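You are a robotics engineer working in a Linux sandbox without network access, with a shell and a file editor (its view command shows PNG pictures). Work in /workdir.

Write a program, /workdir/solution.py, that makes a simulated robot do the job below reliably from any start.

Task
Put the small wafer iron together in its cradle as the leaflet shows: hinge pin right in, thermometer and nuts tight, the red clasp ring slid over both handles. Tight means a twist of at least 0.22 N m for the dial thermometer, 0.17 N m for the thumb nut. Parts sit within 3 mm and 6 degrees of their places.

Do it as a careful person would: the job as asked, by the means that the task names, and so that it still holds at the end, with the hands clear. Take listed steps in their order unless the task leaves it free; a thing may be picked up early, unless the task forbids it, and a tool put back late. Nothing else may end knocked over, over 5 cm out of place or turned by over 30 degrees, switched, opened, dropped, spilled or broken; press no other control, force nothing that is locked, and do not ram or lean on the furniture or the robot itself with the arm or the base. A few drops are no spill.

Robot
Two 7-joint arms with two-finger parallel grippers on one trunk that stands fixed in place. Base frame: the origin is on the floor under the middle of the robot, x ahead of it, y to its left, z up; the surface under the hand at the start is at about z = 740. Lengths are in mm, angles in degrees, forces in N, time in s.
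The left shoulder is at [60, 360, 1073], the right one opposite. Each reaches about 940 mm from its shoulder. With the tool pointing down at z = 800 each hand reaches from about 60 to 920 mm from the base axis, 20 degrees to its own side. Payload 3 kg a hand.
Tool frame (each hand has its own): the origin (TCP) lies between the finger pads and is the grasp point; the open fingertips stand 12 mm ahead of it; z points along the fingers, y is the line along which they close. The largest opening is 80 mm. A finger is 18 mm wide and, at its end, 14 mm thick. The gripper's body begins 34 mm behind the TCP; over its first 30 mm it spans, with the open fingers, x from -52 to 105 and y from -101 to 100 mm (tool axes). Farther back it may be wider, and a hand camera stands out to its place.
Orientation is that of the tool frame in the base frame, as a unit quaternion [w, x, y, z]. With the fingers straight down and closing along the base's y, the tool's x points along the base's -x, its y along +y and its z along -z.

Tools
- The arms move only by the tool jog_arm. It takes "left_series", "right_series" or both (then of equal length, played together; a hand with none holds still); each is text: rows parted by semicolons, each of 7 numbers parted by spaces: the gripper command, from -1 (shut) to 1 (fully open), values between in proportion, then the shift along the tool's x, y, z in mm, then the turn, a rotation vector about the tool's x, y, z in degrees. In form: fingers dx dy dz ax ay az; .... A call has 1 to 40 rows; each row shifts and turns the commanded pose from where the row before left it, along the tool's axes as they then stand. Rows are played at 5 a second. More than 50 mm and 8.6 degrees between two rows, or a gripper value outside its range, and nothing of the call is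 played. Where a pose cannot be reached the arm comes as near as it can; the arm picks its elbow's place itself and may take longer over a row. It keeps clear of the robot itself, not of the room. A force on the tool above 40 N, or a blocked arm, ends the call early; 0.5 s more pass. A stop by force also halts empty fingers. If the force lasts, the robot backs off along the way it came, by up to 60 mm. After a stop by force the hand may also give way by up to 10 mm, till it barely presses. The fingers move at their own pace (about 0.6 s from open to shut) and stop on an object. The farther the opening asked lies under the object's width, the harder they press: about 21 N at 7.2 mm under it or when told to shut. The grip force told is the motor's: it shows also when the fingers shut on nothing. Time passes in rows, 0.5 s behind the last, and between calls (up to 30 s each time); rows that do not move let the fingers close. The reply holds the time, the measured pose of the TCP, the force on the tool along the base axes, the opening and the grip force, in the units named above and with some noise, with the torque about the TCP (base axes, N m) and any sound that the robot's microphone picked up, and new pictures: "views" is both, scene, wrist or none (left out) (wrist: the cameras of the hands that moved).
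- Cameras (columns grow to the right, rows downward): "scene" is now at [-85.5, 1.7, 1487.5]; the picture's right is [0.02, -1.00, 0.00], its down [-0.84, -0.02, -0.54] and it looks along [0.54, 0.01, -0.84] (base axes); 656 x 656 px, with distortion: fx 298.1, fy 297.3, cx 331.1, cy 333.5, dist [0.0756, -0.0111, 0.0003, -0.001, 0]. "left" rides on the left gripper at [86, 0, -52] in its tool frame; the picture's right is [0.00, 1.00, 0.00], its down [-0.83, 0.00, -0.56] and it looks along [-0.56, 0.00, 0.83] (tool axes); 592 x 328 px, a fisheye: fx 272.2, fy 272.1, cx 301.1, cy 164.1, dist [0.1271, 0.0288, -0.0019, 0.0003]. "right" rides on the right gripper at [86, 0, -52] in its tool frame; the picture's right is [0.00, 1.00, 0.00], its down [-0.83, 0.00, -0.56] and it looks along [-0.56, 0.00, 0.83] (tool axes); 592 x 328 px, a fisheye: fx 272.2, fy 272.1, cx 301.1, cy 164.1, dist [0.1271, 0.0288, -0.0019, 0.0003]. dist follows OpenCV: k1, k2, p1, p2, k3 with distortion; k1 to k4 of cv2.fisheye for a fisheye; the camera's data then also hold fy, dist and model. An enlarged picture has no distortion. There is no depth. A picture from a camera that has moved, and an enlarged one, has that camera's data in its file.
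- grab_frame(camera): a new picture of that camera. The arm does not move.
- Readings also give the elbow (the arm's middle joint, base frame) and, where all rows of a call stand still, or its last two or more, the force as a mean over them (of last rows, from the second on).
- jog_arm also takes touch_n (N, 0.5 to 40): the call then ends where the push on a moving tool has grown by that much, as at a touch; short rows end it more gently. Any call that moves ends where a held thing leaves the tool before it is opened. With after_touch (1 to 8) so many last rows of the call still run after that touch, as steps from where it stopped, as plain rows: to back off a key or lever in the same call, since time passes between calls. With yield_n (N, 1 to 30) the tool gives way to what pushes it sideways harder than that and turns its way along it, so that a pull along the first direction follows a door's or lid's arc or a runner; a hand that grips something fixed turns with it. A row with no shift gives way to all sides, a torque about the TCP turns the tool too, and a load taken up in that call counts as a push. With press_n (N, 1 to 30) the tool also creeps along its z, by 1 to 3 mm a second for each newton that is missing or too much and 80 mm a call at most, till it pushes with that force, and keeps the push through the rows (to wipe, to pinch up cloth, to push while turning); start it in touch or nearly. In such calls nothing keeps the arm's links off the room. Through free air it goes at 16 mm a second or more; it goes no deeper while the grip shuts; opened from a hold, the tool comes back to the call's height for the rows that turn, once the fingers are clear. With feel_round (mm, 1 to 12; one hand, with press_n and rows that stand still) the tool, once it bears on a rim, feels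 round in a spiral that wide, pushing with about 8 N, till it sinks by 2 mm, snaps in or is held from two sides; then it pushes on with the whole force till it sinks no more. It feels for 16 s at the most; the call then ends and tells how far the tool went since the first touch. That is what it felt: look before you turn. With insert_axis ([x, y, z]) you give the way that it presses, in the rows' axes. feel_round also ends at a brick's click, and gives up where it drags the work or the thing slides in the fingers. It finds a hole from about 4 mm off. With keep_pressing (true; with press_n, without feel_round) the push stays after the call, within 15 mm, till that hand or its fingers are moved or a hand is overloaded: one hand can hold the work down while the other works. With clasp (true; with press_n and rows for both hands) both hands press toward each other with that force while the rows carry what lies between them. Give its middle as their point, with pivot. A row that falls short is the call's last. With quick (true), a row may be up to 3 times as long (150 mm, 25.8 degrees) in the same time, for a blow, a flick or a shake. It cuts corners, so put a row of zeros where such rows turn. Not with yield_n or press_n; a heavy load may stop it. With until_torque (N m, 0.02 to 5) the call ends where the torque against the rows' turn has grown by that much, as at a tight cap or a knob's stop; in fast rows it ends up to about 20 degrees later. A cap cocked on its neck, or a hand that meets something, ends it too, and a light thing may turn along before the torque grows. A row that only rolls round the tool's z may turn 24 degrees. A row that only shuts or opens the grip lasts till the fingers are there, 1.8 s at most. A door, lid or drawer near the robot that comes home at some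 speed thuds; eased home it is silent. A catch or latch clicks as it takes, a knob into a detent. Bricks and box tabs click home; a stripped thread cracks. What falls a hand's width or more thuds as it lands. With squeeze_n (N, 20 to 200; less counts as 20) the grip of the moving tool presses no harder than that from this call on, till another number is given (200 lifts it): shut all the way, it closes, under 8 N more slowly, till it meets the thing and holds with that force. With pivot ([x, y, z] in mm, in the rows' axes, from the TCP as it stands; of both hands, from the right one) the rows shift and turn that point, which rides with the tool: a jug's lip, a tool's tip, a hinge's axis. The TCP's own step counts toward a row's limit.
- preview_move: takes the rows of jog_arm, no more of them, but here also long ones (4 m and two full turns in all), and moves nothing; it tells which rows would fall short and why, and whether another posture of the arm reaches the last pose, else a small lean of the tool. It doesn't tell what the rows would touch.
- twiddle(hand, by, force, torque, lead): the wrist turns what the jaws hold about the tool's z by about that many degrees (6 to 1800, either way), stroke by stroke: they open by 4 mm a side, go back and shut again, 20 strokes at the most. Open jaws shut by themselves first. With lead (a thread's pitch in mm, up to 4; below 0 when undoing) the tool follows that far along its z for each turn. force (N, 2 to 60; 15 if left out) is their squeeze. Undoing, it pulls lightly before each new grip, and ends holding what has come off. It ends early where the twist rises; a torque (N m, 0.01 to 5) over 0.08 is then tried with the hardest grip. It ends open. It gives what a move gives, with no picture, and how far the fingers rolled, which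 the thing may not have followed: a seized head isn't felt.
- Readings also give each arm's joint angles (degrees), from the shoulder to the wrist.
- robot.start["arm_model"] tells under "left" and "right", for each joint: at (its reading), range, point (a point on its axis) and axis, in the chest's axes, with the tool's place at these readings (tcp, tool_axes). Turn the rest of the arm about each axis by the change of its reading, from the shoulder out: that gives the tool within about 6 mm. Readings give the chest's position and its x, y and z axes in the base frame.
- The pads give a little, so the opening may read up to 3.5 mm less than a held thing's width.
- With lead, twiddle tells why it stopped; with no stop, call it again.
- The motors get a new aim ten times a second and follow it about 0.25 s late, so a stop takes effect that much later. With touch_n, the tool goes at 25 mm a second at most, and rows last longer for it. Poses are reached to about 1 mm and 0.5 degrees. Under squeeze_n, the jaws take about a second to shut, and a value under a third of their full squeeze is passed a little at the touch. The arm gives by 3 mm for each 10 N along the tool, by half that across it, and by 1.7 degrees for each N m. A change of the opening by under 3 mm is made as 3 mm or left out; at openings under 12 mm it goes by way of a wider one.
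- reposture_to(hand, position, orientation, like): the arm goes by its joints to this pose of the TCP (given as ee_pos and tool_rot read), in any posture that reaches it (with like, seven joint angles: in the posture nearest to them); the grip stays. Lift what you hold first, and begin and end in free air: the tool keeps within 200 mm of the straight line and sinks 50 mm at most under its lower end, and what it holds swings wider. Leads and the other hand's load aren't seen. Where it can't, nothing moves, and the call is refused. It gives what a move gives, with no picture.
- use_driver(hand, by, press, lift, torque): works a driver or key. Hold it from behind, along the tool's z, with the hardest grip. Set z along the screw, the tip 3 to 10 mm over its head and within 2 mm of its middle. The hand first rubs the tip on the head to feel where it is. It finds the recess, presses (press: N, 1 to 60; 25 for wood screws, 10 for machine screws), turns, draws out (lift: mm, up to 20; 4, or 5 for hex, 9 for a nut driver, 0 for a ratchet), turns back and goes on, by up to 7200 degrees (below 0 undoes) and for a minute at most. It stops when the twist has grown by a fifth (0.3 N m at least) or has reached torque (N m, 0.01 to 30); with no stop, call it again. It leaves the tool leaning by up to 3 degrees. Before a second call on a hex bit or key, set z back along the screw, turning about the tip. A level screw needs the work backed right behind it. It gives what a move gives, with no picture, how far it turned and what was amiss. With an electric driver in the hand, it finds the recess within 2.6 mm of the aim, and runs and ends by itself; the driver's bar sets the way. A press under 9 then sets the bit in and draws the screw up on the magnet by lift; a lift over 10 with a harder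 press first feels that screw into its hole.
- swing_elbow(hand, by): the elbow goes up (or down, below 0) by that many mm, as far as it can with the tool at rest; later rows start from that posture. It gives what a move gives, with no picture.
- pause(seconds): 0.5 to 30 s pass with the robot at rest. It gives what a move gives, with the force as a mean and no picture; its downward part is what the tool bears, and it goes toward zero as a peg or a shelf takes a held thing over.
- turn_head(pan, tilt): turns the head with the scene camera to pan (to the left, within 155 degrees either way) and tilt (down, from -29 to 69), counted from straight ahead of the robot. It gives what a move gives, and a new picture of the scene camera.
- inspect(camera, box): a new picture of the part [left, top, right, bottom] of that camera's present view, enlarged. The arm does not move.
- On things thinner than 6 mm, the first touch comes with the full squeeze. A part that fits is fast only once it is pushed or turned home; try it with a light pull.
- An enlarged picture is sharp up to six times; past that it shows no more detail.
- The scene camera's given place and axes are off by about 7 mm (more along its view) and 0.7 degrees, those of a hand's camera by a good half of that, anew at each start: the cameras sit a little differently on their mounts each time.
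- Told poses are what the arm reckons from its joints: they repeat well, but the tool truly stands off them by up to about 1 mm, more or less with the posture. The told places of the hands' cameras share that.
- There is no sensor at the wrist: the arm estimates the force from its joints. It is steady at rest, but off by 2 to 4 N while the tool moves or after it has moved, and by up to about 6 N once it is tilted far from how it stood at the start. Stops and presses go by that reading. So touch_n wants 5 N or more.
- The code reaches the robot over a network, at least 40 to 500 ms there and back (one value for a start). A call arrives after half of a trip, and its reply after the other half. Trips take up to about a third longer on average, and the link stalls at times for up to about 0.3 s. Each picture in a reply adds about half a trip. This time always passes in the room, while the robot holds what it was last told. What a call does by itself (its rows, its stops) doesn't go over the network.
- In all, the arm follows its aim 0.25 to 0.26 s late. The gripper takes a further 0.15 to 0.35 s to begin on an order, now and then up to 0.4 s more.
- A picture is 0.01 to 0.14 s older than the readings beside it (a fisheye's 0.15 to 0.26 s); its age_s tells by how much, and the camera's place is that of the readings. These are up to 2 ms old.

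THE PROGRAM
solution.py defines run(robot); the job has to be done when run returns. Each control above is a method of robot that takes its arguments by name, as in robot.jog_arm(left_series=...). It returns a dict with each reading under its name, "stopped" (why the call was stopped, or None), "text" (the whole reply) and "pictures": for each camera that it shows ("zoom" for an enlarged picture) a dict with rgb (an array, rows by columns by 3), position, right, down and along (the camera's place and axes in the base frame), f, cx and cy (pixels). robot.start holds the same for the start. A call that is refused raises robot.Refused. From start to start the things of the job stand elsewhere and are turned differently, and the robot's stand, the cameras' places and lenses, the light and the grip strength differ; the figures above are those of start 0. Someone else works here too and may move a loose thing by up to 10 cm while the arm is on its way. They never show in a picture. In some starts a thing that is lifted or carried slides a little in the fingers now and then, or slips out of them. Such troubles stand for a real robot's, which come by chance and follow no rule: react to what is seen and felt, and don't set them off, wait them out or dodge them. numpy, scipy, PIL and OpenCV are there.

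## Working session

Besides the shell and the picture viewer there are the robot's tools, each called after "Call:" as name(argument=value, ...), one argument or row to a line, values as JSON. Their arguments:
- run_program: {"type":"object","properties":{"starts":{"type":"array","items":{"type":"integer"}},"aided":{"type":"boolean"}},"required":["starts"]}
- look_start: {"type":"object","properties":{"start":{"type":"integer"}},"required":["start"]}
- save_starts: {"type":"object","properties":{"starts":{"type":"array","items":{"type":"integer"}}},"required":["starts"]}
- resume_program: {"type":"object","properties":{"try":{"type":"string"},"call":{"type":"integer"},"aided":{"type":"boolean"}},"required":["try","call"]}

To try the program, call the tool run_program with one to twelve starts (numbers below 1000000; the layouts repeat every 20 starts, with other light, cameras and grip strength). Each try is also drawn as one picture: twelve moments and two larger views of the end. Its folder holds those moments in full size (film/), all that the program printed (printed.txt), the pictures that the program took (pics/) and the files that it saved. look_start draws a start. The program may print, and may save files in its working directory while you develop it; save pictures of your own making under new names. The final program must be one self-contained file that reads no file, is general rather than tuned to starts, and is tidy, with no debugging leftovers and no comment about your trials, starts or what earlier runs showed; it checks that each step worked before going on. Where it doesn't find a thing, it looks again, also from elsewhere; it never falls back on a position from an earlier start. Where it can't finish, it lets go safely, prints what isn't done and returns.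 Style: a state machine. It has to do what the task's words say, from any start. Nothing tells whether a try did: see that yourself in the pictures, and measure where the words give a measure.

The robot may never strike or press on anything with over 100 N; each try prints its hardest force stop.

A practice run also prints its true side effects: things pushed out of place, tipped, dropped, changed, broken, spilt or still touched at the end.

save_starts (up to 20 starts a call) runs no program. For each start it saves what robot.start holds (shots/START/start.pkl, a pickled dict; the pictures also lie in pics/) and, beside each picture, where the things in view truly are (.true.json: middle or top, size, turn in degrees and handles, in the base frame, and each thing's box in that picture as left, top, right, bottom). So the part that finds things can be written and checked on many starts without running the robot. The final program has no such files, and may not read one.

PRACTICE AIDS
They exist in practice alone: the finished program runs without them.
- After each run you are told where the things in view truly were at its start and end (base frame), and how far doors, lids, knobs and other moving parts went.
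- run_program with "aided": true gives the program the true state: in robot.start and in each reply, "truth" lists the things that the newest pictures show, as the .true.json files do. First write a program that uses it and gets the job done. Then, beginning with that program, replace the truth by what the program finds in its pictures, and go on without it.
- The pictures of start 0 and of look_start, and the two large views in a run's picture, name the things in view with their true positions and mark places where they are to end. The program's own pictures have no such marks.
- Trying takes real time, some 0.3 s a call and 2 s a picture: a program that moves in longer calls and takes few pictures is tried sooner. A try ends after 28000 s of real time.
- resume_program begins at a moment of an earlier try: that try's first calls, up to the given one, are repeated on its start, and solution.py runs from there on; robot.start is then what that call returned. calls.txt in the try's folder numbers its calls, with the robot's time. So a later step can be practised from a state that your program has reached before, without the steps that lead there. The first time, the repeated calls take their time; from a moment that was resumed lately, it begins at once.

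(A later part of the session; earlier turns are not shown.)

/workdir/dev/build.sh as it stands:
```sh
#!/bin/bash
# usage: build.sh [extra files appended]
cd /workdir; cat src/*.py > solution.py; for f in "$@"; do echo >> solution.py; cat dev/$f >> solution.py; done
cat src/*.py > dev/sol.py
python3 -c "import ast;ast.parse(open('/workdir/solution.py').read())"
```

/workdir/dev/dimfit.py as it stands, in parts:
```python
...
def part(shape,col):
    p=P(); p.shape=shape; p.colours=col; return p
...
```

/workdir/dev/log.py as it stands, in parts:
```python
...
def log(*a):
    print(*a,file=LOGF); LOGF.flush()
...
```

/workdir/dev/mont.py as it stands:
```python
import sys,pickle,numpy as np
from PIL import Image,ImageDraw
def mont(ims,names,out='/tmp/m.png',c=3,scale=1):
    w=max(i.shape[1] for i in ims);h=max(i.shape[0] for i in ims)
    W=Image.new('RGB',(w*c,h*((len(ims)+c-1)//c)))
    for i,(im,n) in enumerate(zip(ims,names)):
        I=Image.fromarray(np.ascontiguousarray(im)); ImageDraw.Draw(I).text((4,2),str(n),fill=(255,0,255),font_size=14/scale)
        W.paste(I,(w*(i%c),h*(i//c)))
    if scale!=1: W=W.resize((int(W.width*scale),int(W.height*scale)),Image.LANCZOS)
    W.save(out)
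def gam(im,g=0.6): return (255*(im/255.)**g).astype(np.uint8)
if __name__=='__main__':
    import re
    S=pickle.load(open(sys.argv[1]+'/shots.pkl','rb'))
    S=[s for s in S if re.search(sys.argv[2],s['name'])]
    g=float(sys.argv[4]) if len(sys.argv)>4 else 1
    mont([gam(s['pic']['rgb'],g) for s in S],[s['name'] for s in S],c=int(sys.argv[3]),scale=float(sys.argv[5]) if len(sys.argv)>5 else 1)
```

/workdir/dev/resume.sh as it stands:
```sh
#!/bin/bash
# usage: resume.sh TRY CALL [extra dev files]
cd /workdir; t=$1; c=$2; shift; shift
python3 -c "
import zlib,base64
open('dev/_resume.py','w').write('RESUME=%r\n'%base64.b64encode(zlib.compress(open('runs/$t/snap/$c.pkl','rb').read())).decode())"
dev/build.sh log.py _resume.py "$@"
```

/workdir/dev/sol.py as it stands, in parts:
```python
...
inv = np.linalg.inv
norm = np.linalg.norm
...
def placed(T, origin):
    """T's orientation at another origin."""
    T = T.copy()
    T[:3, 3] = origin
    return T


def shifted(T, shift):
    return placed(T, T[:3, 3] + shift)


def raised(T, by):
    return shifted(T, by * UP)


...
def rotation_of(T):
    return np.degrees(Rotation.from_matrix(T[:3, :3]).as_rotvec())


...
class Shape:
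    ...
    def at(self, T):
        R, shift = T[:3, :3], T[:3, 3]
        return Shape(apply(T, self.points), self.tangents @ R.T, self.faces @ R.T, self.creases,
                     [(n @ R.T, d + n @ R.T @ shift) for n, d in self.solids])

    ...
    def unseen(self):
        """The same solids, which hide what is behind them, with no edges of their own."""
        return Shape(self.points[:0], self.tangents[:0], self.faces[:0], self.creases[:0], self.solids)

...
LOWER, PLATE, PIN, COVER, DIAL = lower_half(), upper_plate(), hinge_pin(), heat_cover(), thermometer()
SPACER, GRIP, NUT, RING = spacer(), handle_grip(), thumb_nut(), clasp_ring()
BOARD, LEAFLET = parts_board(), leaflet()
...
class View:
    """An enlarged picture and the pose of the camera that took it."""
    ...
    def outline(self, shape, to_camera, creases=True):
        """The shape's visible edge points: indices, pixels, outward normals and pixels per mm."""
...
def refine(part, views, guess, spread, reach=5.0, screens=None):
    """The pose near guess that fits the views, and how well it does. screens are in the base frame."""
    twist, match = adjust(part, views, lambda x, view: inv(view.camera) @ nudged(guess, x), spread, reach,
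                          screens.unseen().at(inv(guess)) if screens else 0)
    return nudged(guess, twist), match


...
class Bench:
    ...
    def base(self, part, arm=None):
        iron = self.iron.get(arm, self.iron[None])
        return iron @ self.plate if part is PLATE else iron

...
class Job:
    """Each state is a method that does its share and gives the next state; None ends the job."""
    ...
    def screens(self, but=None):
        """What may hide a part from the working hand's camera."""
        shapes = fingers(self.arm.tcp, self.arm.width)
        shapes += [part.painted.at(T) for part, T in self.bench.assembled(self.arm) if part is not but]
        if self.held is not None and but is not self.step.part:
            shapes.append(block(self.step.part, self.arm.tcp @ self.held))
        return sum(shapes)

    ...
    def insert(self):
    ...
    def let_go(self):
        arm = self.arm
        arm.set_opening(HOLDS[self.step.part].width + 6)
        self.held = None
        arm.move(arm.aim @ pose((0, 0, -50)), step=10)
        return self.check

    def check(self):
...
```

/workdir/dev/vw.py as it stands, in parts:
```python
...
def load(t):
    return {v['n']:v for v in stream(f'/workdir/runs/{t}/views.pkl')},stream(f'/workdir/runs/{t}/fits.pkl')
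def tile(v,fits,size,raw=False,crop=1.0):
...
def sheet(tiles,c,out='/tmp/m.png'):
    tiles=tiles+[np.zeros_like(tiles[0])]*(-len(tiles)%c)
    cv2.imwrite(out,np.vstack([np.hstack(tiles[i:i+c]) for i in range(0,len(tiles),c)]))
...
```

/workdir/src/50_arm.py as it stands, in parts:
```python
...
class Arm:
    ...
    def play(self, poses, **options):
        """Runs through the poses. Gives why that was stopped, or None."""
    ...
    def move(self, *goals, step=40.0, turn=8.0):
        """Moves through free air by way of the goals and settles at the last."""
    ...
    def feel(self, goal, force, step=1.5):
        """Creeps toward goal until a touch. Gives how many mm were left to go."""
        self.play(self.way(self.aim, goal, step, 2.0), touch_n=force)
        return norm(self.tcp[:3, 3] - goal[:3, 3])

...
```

View /tmp/m.png

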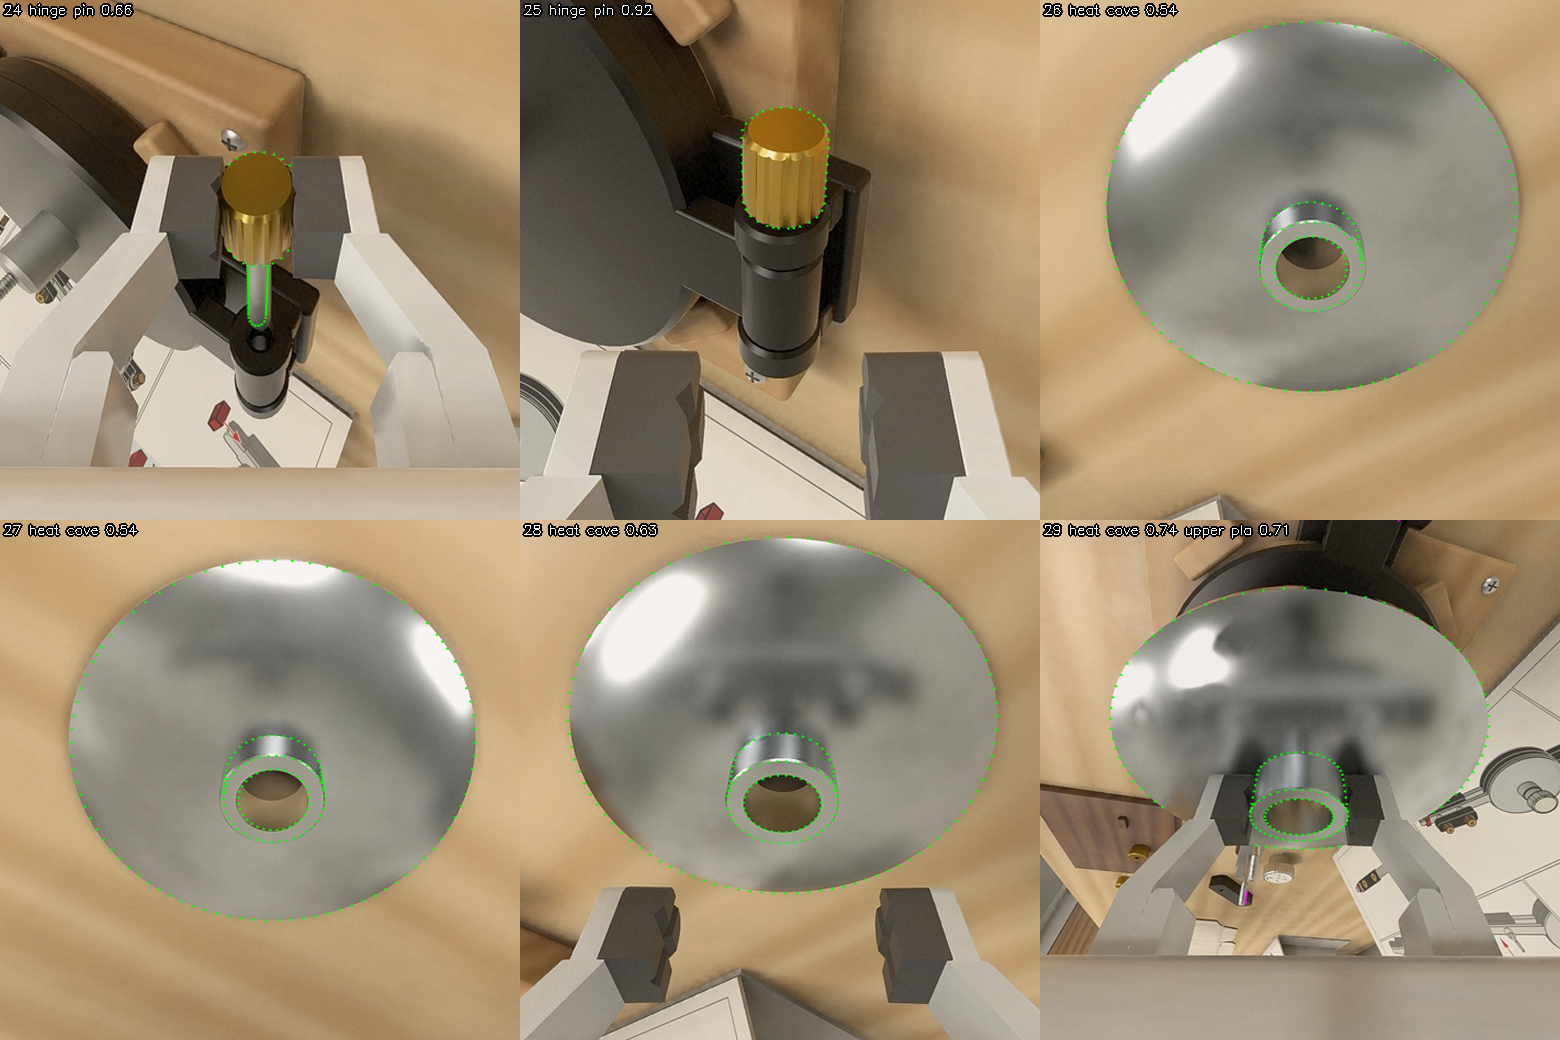

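```bash
cd /workdir; cat > dev/h1.py <<'E'
def HOOK(job,state):
    try: state()
    except Trouble as e: log(e)
    arm=job.arm
    T0=arm.aim
    for dx,dy in [(0,0),(1,0),(-1,0),(0,1),(0,-1),(2,0),(-2,0),(0,2),(0,-2)]:
        T=shifted(T0,(dx,dy,0))
        log('offset',dx,dy)
        arm.move(raised(arm.aim,0),placed(T,(*arm.aim[:2,3],T[2,3]+4)),raised(T,4),step=3)
        arm.feel(raised(T,-8),10,0.7)
    arm.move(raised(T0,4),step=3)
    return None
E
dev/resume.sh 012_start20 76 h1.py; head -3 runs/012_start20/calls.txt; tail -3 runs/012_start20/calls.txt
```

```text
1 3.3 s jog_arm
2 6.0 s jog_arm
3 7.3 s turn_head
78 187.3 s inspect
79 188.8 s jog_arm
80 193.2 s jog_arm
```

Call:
resume_program(
  try="012_start20",
  call=76,
)

```text
start 20: the program ran to its end; ended at 249 s after 23 calls; force stops 0; side effects: si cover is still touched; picture: runs/013_start20/film.png
truly, at the start (base frame, mm): upper baking plate middle [404.0, 263.0, 766.0], turned 86.0 degrees; hinge pin middle [424.0, -180.0, 756.0], turned -90.0 degrees; heat cover middle [663.0, 319.0, 751.0], turned -4.0 degrees; handle grip middle [588.0, -387.0, 747.0], turned 124.0 degrees; clasp ring middle [447.0, -456.0, 754.0], turned 149.0 degrees; heat spacer middle [364.0, -48.0, 745.0], turned -113.0 degrees; heat spacer middle [477.0, -66.0, 745.0], turned -14.0 degrees; dial thermometer middle [643.0, -254.0, 752.0], turned 140.0 degrees; thumb nut middle [457.0, -250.0, 754.0], turned -90.0 degrees; thumb nut middle [414.0, -399.0, 746.0], turned 157.0 degrees; small iron lower half middle [592.0, -5.0, 779.0], turned -90.0 degrees; iron parts board middle [427.0, -245.0, 746.0], turned -90.0 degrees; leaflet middle [823.0, -14.0, 873.0], turned -95.0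 degrees
truly, at the end (base frame, mm): upper baking plate middle [592.0, -6.0, 801.0], turned -91.0 degrees; hinge pin middle [588.0, 170.0, 784.0], turned -91.0 degrees; heat cover middle [593.0, 75.0, 818.0], turned -35.0 degrees; handle grip middle [588.0, -387.0, 747.0], turned 124.0 degrees; clasp ring middle [447.0, -456.0, 754.0], turned 149.0 degrees; heat spacer middle [364.0, -48.0, 745.0], turned -113.0 degrees; heat spacer middle [477.0, -66.0, 745.0], turned -14.0 degrees; dial thermometer middle [643.0, -254.0, 752.0], turned 140.0 degrees; thumb nut middle [457.0, -250.0, 754.0], turned -90.0 degrees; thumb nut middle [414.0, -399.0, 746.0], turned 157.0 degrees; small iron lower half middle [592.0, -5.0, 779.0], turned -91.0 degrees; leaflet middle [823.0, -14.0, 873.0], turned -95.0 degrees; take-home box lid flap middle [502.0, -622.0, 741.0], turned to 0.0 degrees (shut 90.0, open 0.0); take-home box left lid wing middle [399.0, -717.0, 741.0], turned to 0.0 degrees (shut 90.0, open 0.0); take-home box lid middle [502.0, -720.0, 741.0], turned to 0.0 degrees (shut 90.0, open 0.0); iron parts board middle [427.0, -245.0, 746.0], turned -90.0 degrees
truly, parts that move: take-home box lid flap turns from 90 (shut) to 0 (open) degrees: 0 at the start, 0 to 0 on the way, 0 at the end; take-home box lid turns from 90 (shut) to 0 (open) degrees: 0 at the start, 0 to 0 on the way, 0 at the end; take-home box right lid wing turns from 90 (shut) to 0 (open) degrees: 0 at the start, 0 to 0 on the way, 0 at the end; take-home box left lid wing turns from 90 (shut) to 0 (open) degrees: 0 at the start, 0 to 0 on the way, 0 at the end
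```

```bash
cd /workdir; grep -E "offset|touch|fit" runs/013_start20/log.txt | cut -c1-190
```

```text
    fit heat cover [29] [-0.46 -0.43  1.03 -0.11  0.38 -0.  ] 0.73
    fit upper plate [29] [ 0.35  0.16  0.02  0.01  0.   -0.37] 0.51
  #80 t=193 l n27 {'touch_n': 7.0} [593.1  74.8 825.7] err [-0.08  0.69 17.46] [ 0.2  0.  -0.1] F [ 1.1 -1.  -0.5] T [0.28 0.1  0.03] w 33.4 41.6 stopped in row 18 (left hand): the force on 
offset 0 0
  #82 t=199 l n18 {'touch_n': 10} [592.   75.6 817.7] err [-1.1  0.8  0. ] [ 0.  -0.2  0. ] F [ 3.1 -1.5  0.9] T [0.17 0.1  0.06] w 33.4 42.3 
offset 1 0
  #84 t=206 l n17 {'touch_n': 10} [593.2  74.4 817.8] err [-0.9 -0.4  0.1] [-0.4  0.   0. ] F [ 2.8 -0.6 -0.2] T [0.19 0.21 0.09] w 33.4 42.2 
offset -1 0
  #86 t=212 l n18 {'touch_n': 10} [591.8  74.4 817.4] err [-0.3 -0.4 -0.3] [-0.4  0.   0. ] F [ 0.  -0.7 -0.7] T [0.18 0.02 0.02] w 33.4 41.6 
offset 0 1
  #88 t=218 l n16 {'touch_n': 10} [592.9  75.2 817.9] err [-0.2 -0.6  0.2] [-0.4  0.   0. ] F [ 1.7  0.7 -0.7] T [0.07 0.08 0.15] w 33.4 41.8 
offset 0 -1
  #90 t=225 l n17 {'touch_n': 10} [592.8  73.8 817.8] err [-0.3  0.   0.1] [-0.4  0.   0. ] F [1.2 0.5 2.1] T [0.03 0.1  0.1 ] w 33.4 41.8 
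offset 2 0
  #92 t=230 l n18 {'touch_n': 10} [593.9  74.3 826. ] err [-1.2 -0.5  8.3] [-0.4  0.3  0. ] F [ 0.6 -0.5  0.3] T [ 0.21  0.22 -0.01] w 33.4 42.4 stopped in row 11 (left hand): the force on t
offset -2 0
  #94 t=236 l n18 {'touch_n': 10} [592.3  74.7 816.8] err [ 1.2 -0.1 -0.9] [ 0.2 -0.1 -0. ] F [ 0.  -2.7 -1.9] T [ 0.39 -0.03  0.04] w 33.4 42.5 
offset 0 2
  #96 t=242 l n17 {'touch_n': 10} [593.6  76.8 817.4] err [ 0.5  0.  -0.3] [ 0.2 -0.1 -0. ] F [ 0.9 -1.  -0.5] T [ 0.23 -0.02  0.1 ] w 33.4 42.2 
offset 0 -2
  #98 t=248 l n17 {'touch_n': 10} [594.1  73.  827.2] err [1.  0.2 9.5] [ 0.2 -0.1 -0. ] F [ 0.5 -0.7  0.4] T [0.26 0.03 0.18] w 33.4 41.9 stopped in row 11 (left hand): the force on the too
```

```bash
cd /workdir; cat > dev/h1.py <<'E'
def HOOK(job,state):
    try: state()
    except Trouble as e: log(e)
    arm=job.arm
    T0=placed(arm.aim,(592.4,75.4,826))
    for dx,dy in [(2.5,0),(0,-3),(-2.5,2)]:
        T=shifted(T0,(dx,dy,0))
        log('offset',dx,dy)
        arm.move(placed(T,(*arm.aim[:2,3],T[2,3]+4)),raised(T,4),step=3)
        arm.feel(raised(T,-8),7,1)
        arm.play([arm.aim]*5,press_n=8,feel_round=4)
        arm.feel(raised(arm.aim,-20),10,1)
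    arm.move(arm.aim)
    job.let_go()
    job.check()
    return job.choose
E
dev/resume.sh 012_start20 76 h1.py
```

```text
(no output)
```

Call:
resume_program(
  try="012_start20",
  call=76,
)

```text
start 20: the program ran to its end; ended at 351 s after 57 calls; force stops 0; side effects: si spacer1 is still touched; picture: runs/014_start20/film.png
truly, at the start (base frame, mm): upper baking plate middle [404.0, 263.0, 766.0], turned 86.0 degrees; hinge pin middle [424.0, -180.0, 756.0], turned -90.0 degrees; heat cover middle [663.0, 319.0, 751.0], turned -4.0 degrees; handle grip middle [588.0, -387.0, 747.0], turned 124.0 degrees; clasp ring middle [447.0, -456.0, 754.0], turned 149.0 degrees; heat spacer middle [364.0, -48.0, 745.0], turned -113.0 degrees; heat spacer middle [477.0, -66.0, 745.0], turned -14.0 degrees; dial thermometer middle [643.0, -254.0, 752.0], turned 140.0 degrees; thumb nut middle [457.0, -250.0, 754.0], turned -90.0 degrees; thumb nut middle [414.0, -399.0, 746.0], turned 157.0 degrees; small iron lower half middle [592.0, -5.0, 779.0], turned -90.0 degrees; iron parts board middle [427.0, -245.0, 746.0], turned -90.0 degrees; leaflet middle [823.0, -14.0, 873.0], turned -95.0 degrees
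truly, at the end (base frame, mm): upper baking plate middle [590.0, -7.0, 801.0], turned -90.0 degrees; hinge pin middle [586.0, 169.0, 784.0], turned -90.0 degrees; heat cover middle [591.0, 76.0, 799.0], turned -35.0 degrees; handle grip middle [588.0, -387.0, 747.0], turned 124.0 degrees; clasp ring middle [447.0, -456.0, 754.0], turned 149.0 degrees; heat spacer middle [364.0, -48.0, 745.0], turned -113.0 degrees; heat spacer middle [593.0, -69.0, 831.0], turned 16.0 degrees; dial thermometer middle [678.0, -90.0, 752.0], turned -140.0 degrees; thumb nut middle [457.0, -250.0, 754.0], turned -90.0 degrees; thumb nut middle [414.0, -399.0, 746.0], turned 157.0 degrees; small iron lower half middle [593.0, -6.0, 779.0], turned -90.0 degrees; leaflet middle [823.0, -14.0, 873.0], turned -95.0 degrees; iron parts board middle [427.0, -245.0, 746.0], turned -90.0 degrees; gas knob middle [371.0, 635.0, 768.0], turned -90.0 degrees; burner cup middle [467.0, 605.0, 766.0], turned -90.0 degrees; burner cap middle [412.0, 535.0, 748.0], turned -90.0 degrees
truly, parts that move: take-home box lid flap turns from 90 (shut) to 0 (open) degrees: 0 at the start, 0 to 0 on the way, 0 at the end; take-home box left lid wing turns from 90 (shut) to 0 (open) degrees: 0 at the start, 0 to 0 on the way, 0 at the end; take-home box lid turns from 90 (shut) to 0 (open) degrees: 0 at the start, 0 to 0 on the way, 0 at the end
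trouble the spacer stuck 41 mm short call 133
```

```bash
cd /workdir; cat runs/014_start20/log.txt | cut -c1-520 | grep -v "n[0-9]* \[" 
```

```text
    fit heat cover [29] [-0.45 -0.43  1.02 -0.11  0.37 -0.  ] 0.73
    fit upper plate [29] [ 0.51  0.15  0.02  0.01  0.   -0.32] 0.59
  #80 t=193 l n28 {'touch_n': 7.0} [593.8  74.  826.5] err [ 0.45 -0.09 18.27] [ 0.5 -0.2 -0.2] F [ 2.4 -0.8  1.9] T [ 0.25  0.14 -0.04] w 33.4 42.2 stopped in row 18 (left hand): the force on the tool changed by as much as was asked; the commanded pose now lies on the row's line, as far along as the tool got
the heat cover stuck 18 mm short
offset 2.5 0
  #82 t=198 l n12 {'touch_n': 7} [594.5  75.6 818.6] err [-0.4  0.2  0.6] [-0.6  0.   0. ] F [ 1.  -0.8  0.6] T [0.16 0.12 0.15] w 33.4 42.3 
  #83 t=216 l n5 {'press_n': 8, 'feel_round': 4} [594.3  72.8 809.7] err [-0.6 -2.6 -8.3] [-0.2 -0.1  2.3] F [3.4 3.8 4.9] T [ 0.32 -0.14  0.04] w 33.4 42.1 the left tool went since the first touch: [-0.3, -2.4, -0.2]
  #84 t=217 l n20 {'touch_n': 10} [593.9  73.  809.7] err [-0.4  0.2 20. ] [0.  0.  0.2] F [2.7 1.2 0.7] T [ 0.08 -0.02  0.13] w 33.4 41.6 stopped in row 5 (left hand): the force on the tool changed by as much as was asked; the commanded pose now lies on the row's line, as far along as the tool got
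offset 0 -3
  #86 t=222 l n13 {'touch_n': 7} [592.2  71.4 826.9] err [-0.2 -1.   8.9] [-0.1  0.4 -0.5] F [1.  2.2 1. ] T [ 0.19 -0.1   0.07] w 33.4 42.0 stopped in row 8 (left hand): the force on the tool changed by as much as was asked; the commanded pose now lies on the row's line, as far along as the tool got
  #87 t=226 l n5 {'press_n': 8, 'feel_round': 4} [591.8  72.7 809.9] err [ -0.4   1.3 -17. ] [-0.3 -0.5  0.3] F [ 2.2 -0.6  3.2] T [0.36 0.18 0.23] w 33.4 42.3 the left tool went since the first touch: [-0.1, 1.3, -17.1] | stopped in row 5 (left hand): it sank and bears again, or is held from two sides; the commanded pose is now the measured one
  #88 t=228 l n20 {'touch_n': 10} [592.   72.6 809.9] err [ 0.2 -0.1 20. ] [-0.   0.   0.1] F [ 2.7 -0.9  1.9] T [0.27 0.2  0.18] w 33.4 41.6 stopped in row 5 (left hand): the force on the tool changed by as much as was asked; the commanded pose now lies on the row's line, as far along as the tool got
offset -2.5 2
  #90 t=233 l n13 {'touch_n': 7} [590.3  76.7 827.8] err [ 0.4 -0.7  9.8] [-0.4 -0.5 -0.1] F [ 2.3 -4.4  0.9] T [0.4  0.18 0.03] w 33.4 41.4 stopped in row 8 (left hand): the force on the tool changed by as much as was asked; the commanded pose now lies on the row's line, as far along as the tool got
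  #91 t=237 l n5 {'press_n': 8, 'feel_round': 4} [591.   75.8 809.8] err [  0.7  -0.9 -18. ] [ 0.4  0.4 -0. ] F [ 0.9 -3.4  0.4] T [0.49 0.16 0.04] w 33.4 41.9 the left tool went since the first touch: [0.8, -1.0, -17.8] | stopped in row 5 (left hand): it sank and bears again, or is held from two sides; the commanded pose is now the measured one
  #92 t=239 l n20 {'touch_n': 10} [591.2  75.7 809.8] err [ 0.2 -0.1 20. ] [-0. -0.  0.] F [ 0.5 -3.2  0.9] T [0.43 0.07 0.03] w 33.4 42.3 stopped in row 6 (left hand): the force on the tool changed by as much as was asked; the commanded pose now lies on the row's line, as far along as the tool got
    fit heat cover [30] [-2.2   1.86  1.14  0.21 -0.44 -0.01] 0.82
== choose heat cover (call 96)
    plan thermometer 0.1s right 0.1 open 57 take [ 641. -256.  764.] yaw 60 sw [-0. -0.] put [593.  75. 833.] yaw 90 sw [-0. -0.]
== measure thermometer (call 96)
    fit thermometer [31, 32] [ 2.24  2.33 -1.24  0.36 -0.72  0.04] 0.82
    plan thermometer 0.1s right 0.1 open 57 take [ 643. -254.  764.] yaw 60 sw [ 0. -0.] put [593.  75. 833.] yaw 90 sw [-0. -0.]
== grasp thermometer (call 101)
    fit thermometer [33] [-0.66 -1.14 -0.1  -0.    0.    0.  ] 0.77
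  #105 t=264 r n13 {'touch_n': 8} [ 641.8 -254.9  763. ] err [-0.16 -0.04 -0.5 ] [-0.2  0.4 -0.5] F [0.7 0.  0.6] T [ 0.13 -0.1   0.06] w 57.5 0.0 
== insert thermometer (call 107)
    fit thermometer [34] [ 0.09  0.2   1.29  0.06  0.11 -0.  ] 0.62
    fit upper plate [34] [-0.   -0.01 -0.   -0.    0.    0.  ] 0.2
  #111 t=277 r n13 {'touch_n': 7.0} [593.8  74.9 843. ] err [ 0.78  0.45 11.37] [-0.2  0.1 -0.2] F [1.1 0.2 0.5] T [-0.01 -0.02  0.07] w 42.8 42.1 stopped in row 9 (right hand): the force on the tool changed by as much as was asked; the commanded pose now lies on the row's line, as far along as the tool got
== tighten thermometer (call 111)
  #112 t=305 twiddle {'hand': 'right', 'by': 1800, 'lead': 1.0, 'torque': 0.308} | fingers rolled: 170.0 | strokes: 2 | stopped: the grip shut on nothing
  #113 t=307 twiddle {'hand': 'right', 'by': 1800, 'lead': 1.0, 'torque': 0.308} | fingers rolled: 0.0 | strokes: 0 | stopped: the jaws are shut, and hold nothing
  #114 t=309 twiddle {'hand': 'right', 'by': 1800, 'lead': 1.0, 'torque': 0.308} | fingers rolled: 0.0 | strokes: 0 | stopped: the jaws are shut, and hold nothing
  #115 t=311 twiddle {'hand': 'right', 'by': 1800, 'lead': 1.0, 'torque': 0.308} | fingers rolled: 0.0 | strokes: 0 | stopped: the jaws are shut, and hold nothing
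  #116 t=314 twiddle {'hand': 'right', 'by': 1800, 'lead': 1.0, 'torque': 0.308} | fingers rolled: 0.0 | strokes: 0 | stopped: the jaws are shut, and hold nothing
== let_go thermometer (call 116)
== check thermometer (call 118)
    fit thermometer [35] [-0.03 -0.04  0.01  0.01  0.   -0.  ] 0.07
== choose thermometer (call 119)
    plan spacer 3.5s right 2.2 open 30.8 take [475. -64. 754.] yaw 45 sw [ 0. -0.] put [592. -70. 801.] yaw 75 sw [-0. -0.]
== measure spacer (call 119)
    fit spacer [36, 37] [ 1.84 -2.08 -0.93  0.53 -0.38  1.88] 0.8
    plan spacer 3.4s right 2.2 open 30.8 take [476. -66. 754.] yaw 45 sw [-0. -0.] put [592. -70. 801.] yaw 75 sw [-0. -0.]
== grasp spacer (call 123)
    fit spacer [38] [-0.77 -0.89  0.    0.   -0.   -0.  ] 0.9
  #127 t=341 r n13 {'touch_n': 8} [475.9 -66.3 754.7] err [0.26 0.62 0.4 ] [-0.1  0.1  0.2] F [0.5 0.3 2.1] T [-0.02 -0.06  0.1 ] w 30.8 0.0 
== insert spacer (call 129)
    fit spacer [39] [ 0.09  0.31  0.55  0.11 -0.45  0.  ] 0.91
    fit upper plate [39] [ 0.01  0.14  0.02 -0.02 -0.01  0.09] 0.27
  #133 t=351 r n31 {'touch_n': 7.0} [593.  -70.  840.9] err [ 1.03 -0.35 40.83] [0.1 0.1 0.1] F [0.6 0.6 2.7] T [-0.09 -0.06  0.05] w 15.6 41.7 stopped in row 6 (right hand): the force on the tool changed by as much as was asked; the commanded pose now lies on the row's line, as far along as the tool got
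!! trouble the spacer stuck 41 mm short
```

```bash
cd /workdir; python3 dev/vw.py 014_start20 30 33 34 35 38 39 -c 3 -s 520 -z 1
```

```text
(no output)
```

View /tmp/m.png

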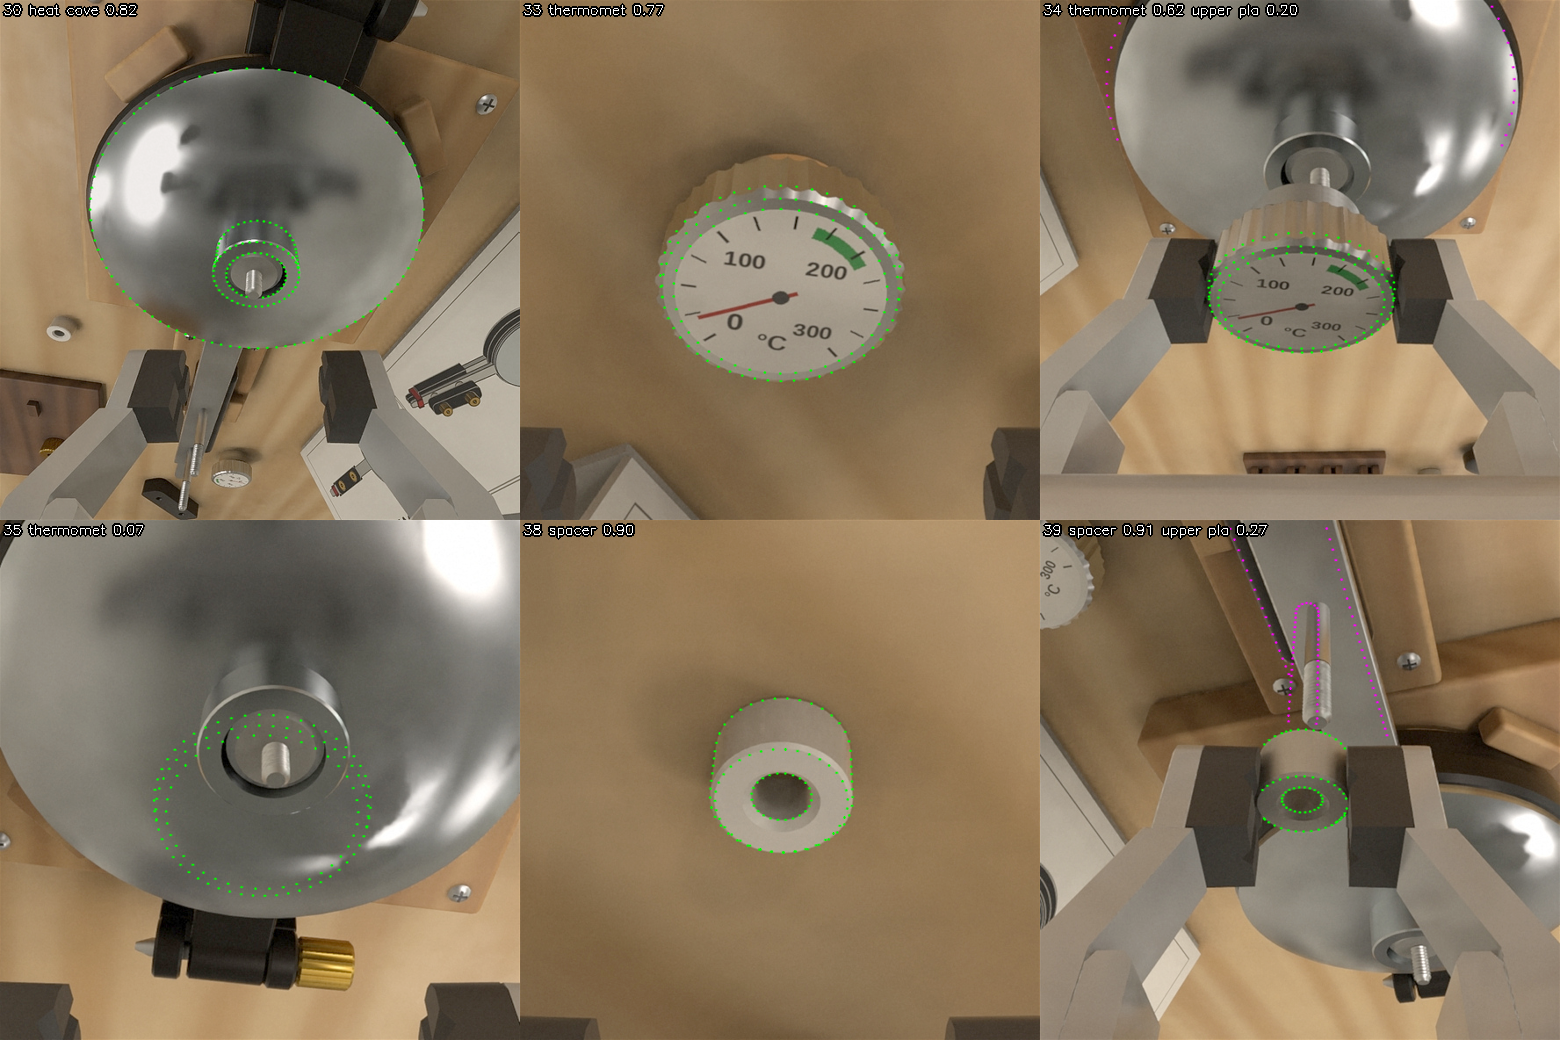

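```bash
cd /workdir; cat >> src/40_views.py <<'E'


def track(part, views, guess, screens, play=4.0):
    """Like refine, for a part that is mostly hidden and may have slid by play mm on its level."""
    steps = np.arange(-play, play + 0.1, 2.0)
    spread = [1.5, 1.5, 0.3, 0.1, 0.1, 0.5]
    fits = [refine(part, views, shifted(guess, (x, y, 0)), spread, 1.5, screens)
            for x in steps for y in steps if np.hypot(x, y) < play + 0.5]
    return max(fits, key=lambda fit: fit[1] - 0.01 * norm(fit[0][:3, 3] - guess[:3, 3]))
E
cat > dev/ofl.py <<'E'
# offline helpers on logged runs
import sys,pickle,cv2,numpy as np,time
sys.path.insert(0,'/workdir/dev')
from sol import *
import vw
np.set_printoptions(precision=2,suppress=True,linewidth=200)
PARTS={p.name:p for p in (LOWER,PLATE,PIN,COVER,DIAL,SPACER,GRIP,NUT,RING,BOARD,LEAFLET)}
def pp(T): return f'{T[:3,3].round(1)} r{rotation_of(T).round(1)}'
_c={}
def view(t,n):
    if t not in _c: _c[t]=vw.load(t)
    v=_c[t][0][n]
    w=View(dict(rgb=cv2.imdecode(v['png'],1)[...,::-1].copy(),f=v['f'],cx=v['cx'],cy=v['cy']),v['camera'],v['wood'],v['tool'],v['focus']); w.n=n; w.raw=v
    return w
def fitpose(t,n,name):
    view(t,n); return [f[4] for f in _c[t][1] if f[0]==n and f[1]==name][-1]
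class Dummy: n=0
def job_at(t,call):
    import sol
    class U(pickle.Unpickler):
        def persistent_load(s,k):
            return PARTS[k[1]] if k[0]=='part' else Dummy() if k[0]=='robot' else np.zeros(k[1],np.uint8) if k[0]=='img' else getattr(sol,k[1])
    d,name,_,_=U(open(f'/workdir/runs/{t}/snap/{call}.pkl','rb')).load()
    job=Job.__new__(Job); job.__dict__.update(d); return job
def show(v,items,size=520,crop=1.0,raw=False):
    fits=[(v.n,f'{part.name}{i}',m,v.outline((scr.unseen() if scr else 0)+part.edges.at(T),inv(v.camera))[1],None) for i,(part,T,m,scr) in enumerate(items)]
    return vw.tile(v.raw,fits,size,raw,crop)
E
dev/build.sh log.py; cat > /tmp/t.py <<'E'
import sys; sys.path.insert(0,'/workdir/dev')
from ofl import *
t='014_start20'; tiles=[]
for call,n in((107,34),(129,39),(118,35)):
    job=job_at(t,call); v=view(t,n); job.arm.tcp=v.tool
    scr=job.screens(PLATE); g=job.bench.base(PLATE,job.arm)
    t0=time.time(); T,m=track(PLATE,[v],g,scr); print(pp(g),pp(T),m,time.time()-t0)
    tiles.append(show(v,[(PLATE,T,m,scr)]))
vw.sheet(tiles,3)
E
python3 /tmp/t.py
```

```text
[592.7  74.6 774.1] r[ -0.1   0.3 -90.4] [590.4  78.4 774.1] r[ -0.1   0.3 -90.4] 0.9994123851182452 0.8101887702941895
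[592.7  74.6 774.1] r[ -0.1   0.3 -90.4] [590.6  75.5 774.1] r[ -0.1   0.3 -90.6] 0.9025425715195744 0.844515323638916
[592.7  74.6 774.1] r[ -0.1   0.3 -90.4] [590.3  77.9 774.1] r[ -0.2   0.3 -90.8] 0.5394700644994044 0.7746431827545166
```

View /tmp/m.png

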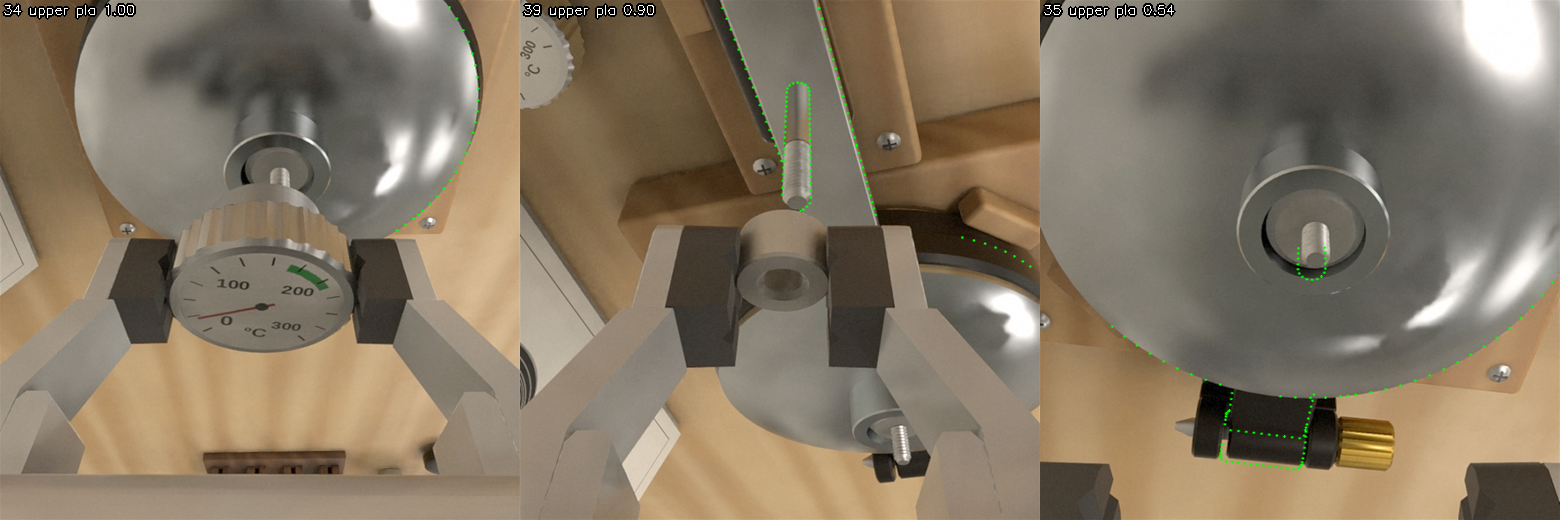

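```bash
cd /workdir; cat dev/off.py dev/dimfit.py; head -c 900 shots/0/pics/000_scene.true.json; ls dev/cal.pkl; cat dev/t6.py | head -40
```

```text
import sys,pickle,time
sys.path.insert(0,'/workdir/dev')
from sol import *
from mont import *
np.set_printoptions(precision=2,suppress=True,linewidth=160)
def dataset(s):
    D=pickle.load(open(f'/workdir/runs/008_start{s}/data.pkl','rb'))
    W={'s':wood_tone(D['sr']['rgb'])}
    for h in 'lr': W[h]=wood_tone(D[sorted(k for k in D if k[:2]=='c'+h and len(k)==3)[0]]['rgb'])
    for k in D:
        if k!='truth':
            h='s' if k in('wide','sr','sl') else 'l' if (k[:2]=='cl' and len(k)==3) or 'plate' in k or 'cover' in k else 'r'
            D[k]['wood']=W[h]; D[k]['hand']=h
    return D
def truths(D,n): return [t for (m,c),t in D['truth'].items() if m==n]
def mkview(d,mount=None,focus=1.0):
    return View(d,d['camera'] if mount is None else d['tool']@mount,d['wood'],d['tool'],focus)
def overlay(view,shape,T,im=None,col=(0,255,0),g=0.7,up=1):
    im=gam(view.rgb,g).copy() if im is None else im
    if up!=1 and im.shape[0]==view.rgb.shape[0]: im=cv2.resize(im,None,fx=up,fy=up,interpolation=cv2.INTER_CUBIC)
    shape=getattr(shape,'shape',shape)
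    i,px,n,sc=view.outline(shape,inv(view.camera)@T)
    for p in px:
        p=(p+.5)*up-.5
        cv2.circle(im,(int(p[0]*16),int(p[1]*16)),16,col,-1,cv2.LINE_AA,4)
    return im
from off import *
class P: pass
def dimfit(make,dims,sig,insts,colours=None,reaches=(2,1.5,1,.8,.6,.5,.4,.4)):
    """insts: list of [views, T, spread]"""
    dims=dict(dims); d0=dict(dims); keys=[k for k in dims if sig.get(k,1)>0]
    mk=lambda d: make(type('D',(),d))
    tw=[np.zeros(6) for _ in insts]
    for reach in reaches:
        S=mk(dims); dS=[]
        for k in keys:
            for e in (1e-3,-1e-3):
                S2=mk({**dims,k:dims[k]+e})
                if len(S2.points)==len(S.points): break
            dS.append((S2.points-S.points)/e)
        n=len(keys)+6*len(insts); J=[];G=[];W=[]
        for i,(views,T0,sp) in enumerate(insts):
            T=nudged(T0,tw[i])
            for v in views:
                tc=inv(v.camera)@T
                idx,px,nr,sc=v.outline(S,tc)
                if not len(idx): continue
                off,cl=v.edges_near(px,nr,max(3,reach*np.median(sc)))
                A=np.zeros((len(idx),n))
                for j,d in enumerate(dS): A[:,j]=((v.pixels(S.points[idx]+.01*d[idx],tc)-px)*nr).sum(1)*100/sc
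                for j in range(6): A[:,len(keys)+6*i+j]=((v.pixels(S.points[idx],inv(v.camera)@nudged(T0,tw[i]+.01*np.eye(6)[j]))-px)*nr).sum(1)*100/sc
                J.append(A);G.append(off/sc);W.append(cl)
        J,G,W=map(np.concatenate,(J,G,W))
        sp=np.maximum(np.r_[[sig.get(k,1) for k in keys],np.concatenate([i[2] for i in insts])],1e-4)
        x=np.r_[[dims[k]-d0[k] for k in keys],np.concatenate(tw)]; st=np.zeros(n)
        for _ in range(8):
            t=W/(1+((G-J@st)/(.3*reach))**2)/.3**2
            H=J.T@(J*t[:,None])+np.diag(sp**-2)
            st=np.linalg.solve(H,J.T@(t*G)-x/sp**2)
        for j,k in enumerate(keys): dims[k]+=st[j]
        for i in range(len(insts)): tw[i]=tw[i]+st[len(keys)+6*i:][:6]
    sd=np.sqrt(np.diag(inv(H)))
    print(' '.join(f'{k}={dims[k]:.2f}({sd[j]:.2f})' for j,k in enumerate(keys)))
    return mk(dims),[nudged(i[1],t) for i,t in zip(insts,tw)]
C=pickle.load(open('/workdir/dev/cal.pkl','rb'))
def insts_of(name,suffixes=('z',)):
    out=[]
    for s in (22,26,28,31,34,35):
        D=dataset(s)
        for j,t in enumerate(truths(D,name)):
            ks=[f'{name}{j}{x}' for x in suffixes if f'{name}{j}{x}' in D]
            if not ks or (s,D[ks[0]]['hand'])==(26,'r'): continue
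            m,f,_=C[s,D[ks[0]]['hand']]
            out.append((s,t,[mkview(D[k],m,f) for k in ks]))
    return out
def part(shape,col):
    p=P(); p.shape=shape; p.colours=col; return p
def crop(view,im,T,mm,centre=(0,0,0),size=300):
    c=apply(T,centre); p=view.project(c); r=mm/2*view.f/apply(inv(view.camera),c)[2]
    up=im.shape[0]/view.rgb.shape[0]; p=(p+.5)*up; r*=up
    M=np.float32([[size/2/r,0,size/2-p[0]*size/2/r],[0,size/2/r,size/2-p[1]*size/2/r]])
    return cv2.warpAffine(im,M,(size,size),flags=cv2.INTER_CUBIC)
{"time_s": 0.0, "things": [{"name": "upper baking plate", "centre": [404.0, 263.0, 766.0], "size": [368.0, 143.0, 51.0], "yaw": 86.0, "tilt": 0, "foot_top_z": [740.0, 791.0], "box": [192, 309, 313, 351]}, {"name": "hinge pin", "centre": [424.0, -180.0, 756.0], "size": [15.0, 15.0, 70.0], "yaw": -90.0, "tilt": 90, "foot_top_z": [748.0, 763.0], "box": [396, 314, 402, 334]}, {"name": "heat cover", "centre": [663.0, 318.0, 751.0], "size": [135.0, 135.0, 22.0], "yaw": -4.0, "tilt": 0, "foot_top_z": [740.0, 762.0], "box": [228, 253, 269, 282]}, {"name": "handle grip", "centre": [588.0, -388.0, 747.0], "size": [108.0, 30.0, 14.0], "yaw": 124.0, "tilt": 0, "foot_top_z": [740.0, 754.0], "box": [441, 274, 471, 295]}, {"name": "clasp ring", "centre": [447.0, -456.0, 754.0], "size": [14.0, 24.0, 27.0], "yaw": 148.0, "tilt": 0, "foot_top_z": [740.0, 767.0], "box": [483, 312, 496, 324]}, {"name": "headev/cal.pkl
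from off import *
names={'upper baking plate':PLATE,'heat cover':COVER,'iron parts board':BOARD,'handle grip':GRIP,'hinge pin':PIN,'dial thermometer':DIAL,'clasp ring':RING,'thumb nut':NUT,'heat spacer':SPACER}
ims=[]
for s in (22,26,28,31,34,35):
    D=dataset(s); print('start',s)
    v=mkview(D['wide']); none=np.zeros(v.rgb.shape[:2],bool); t0=time.time()
    F=spot(LOWER,v,none,lambda p:TABLE+26); I=F[0][1]
    I,m=refine(LOWER,[v],placed(I,(*I[:2,3],764)),[20,20,0,0,0,4],12)
    print('  lower',[round(f[0],2) for f in F],m,LOWER.middle(I),bearing(I[:3,0]).round(),truths(D,'small iron lower half')[0]['centre'],round(time.time()-t0,1))
    sc,Lf=likeness(LEAFLET,v,none,[pose((I[0,3]+150,I[1,3]-60,TABLE),(0,0,a)) for a in range(-24,25,4)])
    Lf,m=refine(LEAFLET,[v],Lf,[30,30,0,0,0,6],25); t=(truths(D,'leaflet')+[dict(centre=0,yaw=0)])[0]
    print('  leaflet',round(sc,2),round(m,2),apply(Lf,(96,0,0)),bearing(Lf[:3,0]).round(),t['centre'],t['yaw']+90)
    ims.append(overlay(v,LOWER,I,overlay(v,LEAFLET,Lf,col=(255,0,0))))
    clouds=[apply(I,sh.points) for sh,_ in LOWER.pieces]+[apply(Lf,LEAFLET.cloud)]
    for n,p in names.items():
        out=[];t0=time.time(); al=[]
        for k in('sl','sr'):
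            v=mkview(D[k]); unk=v.covered(clouds,3)
            for sc,T in spot(p,v,unk,lambda p:TABLE):
                d=min([norm((p.middle(T)-t['centre'])[:2]) for t in truths(D,n)]+[999])
                if sc>.3 or d<20:
                    T,m=refine(p,[v],T,[5,5,0,0,0,10],4); sc2=likeness(p,v,unk,[T])[0]
                    out.append(f'{sc:.2f}/{sc2:.2f}/{m:.2f}'+(f'(ok {d:.0f})' if d<25 else f'[{p.middle(T)[0]:.0f},{p.middle(T)[1]:.0f}]')); al.append((sc2,T))
        if p not in (BOARD,NUT,SPACER): T=max(al,key=lambda a:a[0])[1]; clouds+=[apply(T,sh.points) for sh,_ in p.pieces]
        print('  ',p.name,len(truths(D,n)),' '.join(out),f't={time.time()-t0:.1f}')
mont(ims,['']*6,scale=.7)
```

```bash
cd /workdir; python3 dev/vw.py 010_start20 2 3 5 6 10 11 -c 3 -s 560 -z 0.8; grep -o '"name": "small iron lower half[^}]*' shots/0/pics/000_scene.true.json
```

```text
"name": "small iron lower half", "centre": [592.0, -5.0, 779.0], "size": [371.0, 143.0, 29.0], "yaw": -90.0, "tilt": 0, "foot_top_z": [764.0, 793.0], "box": [284, 260, 398, 295]
```

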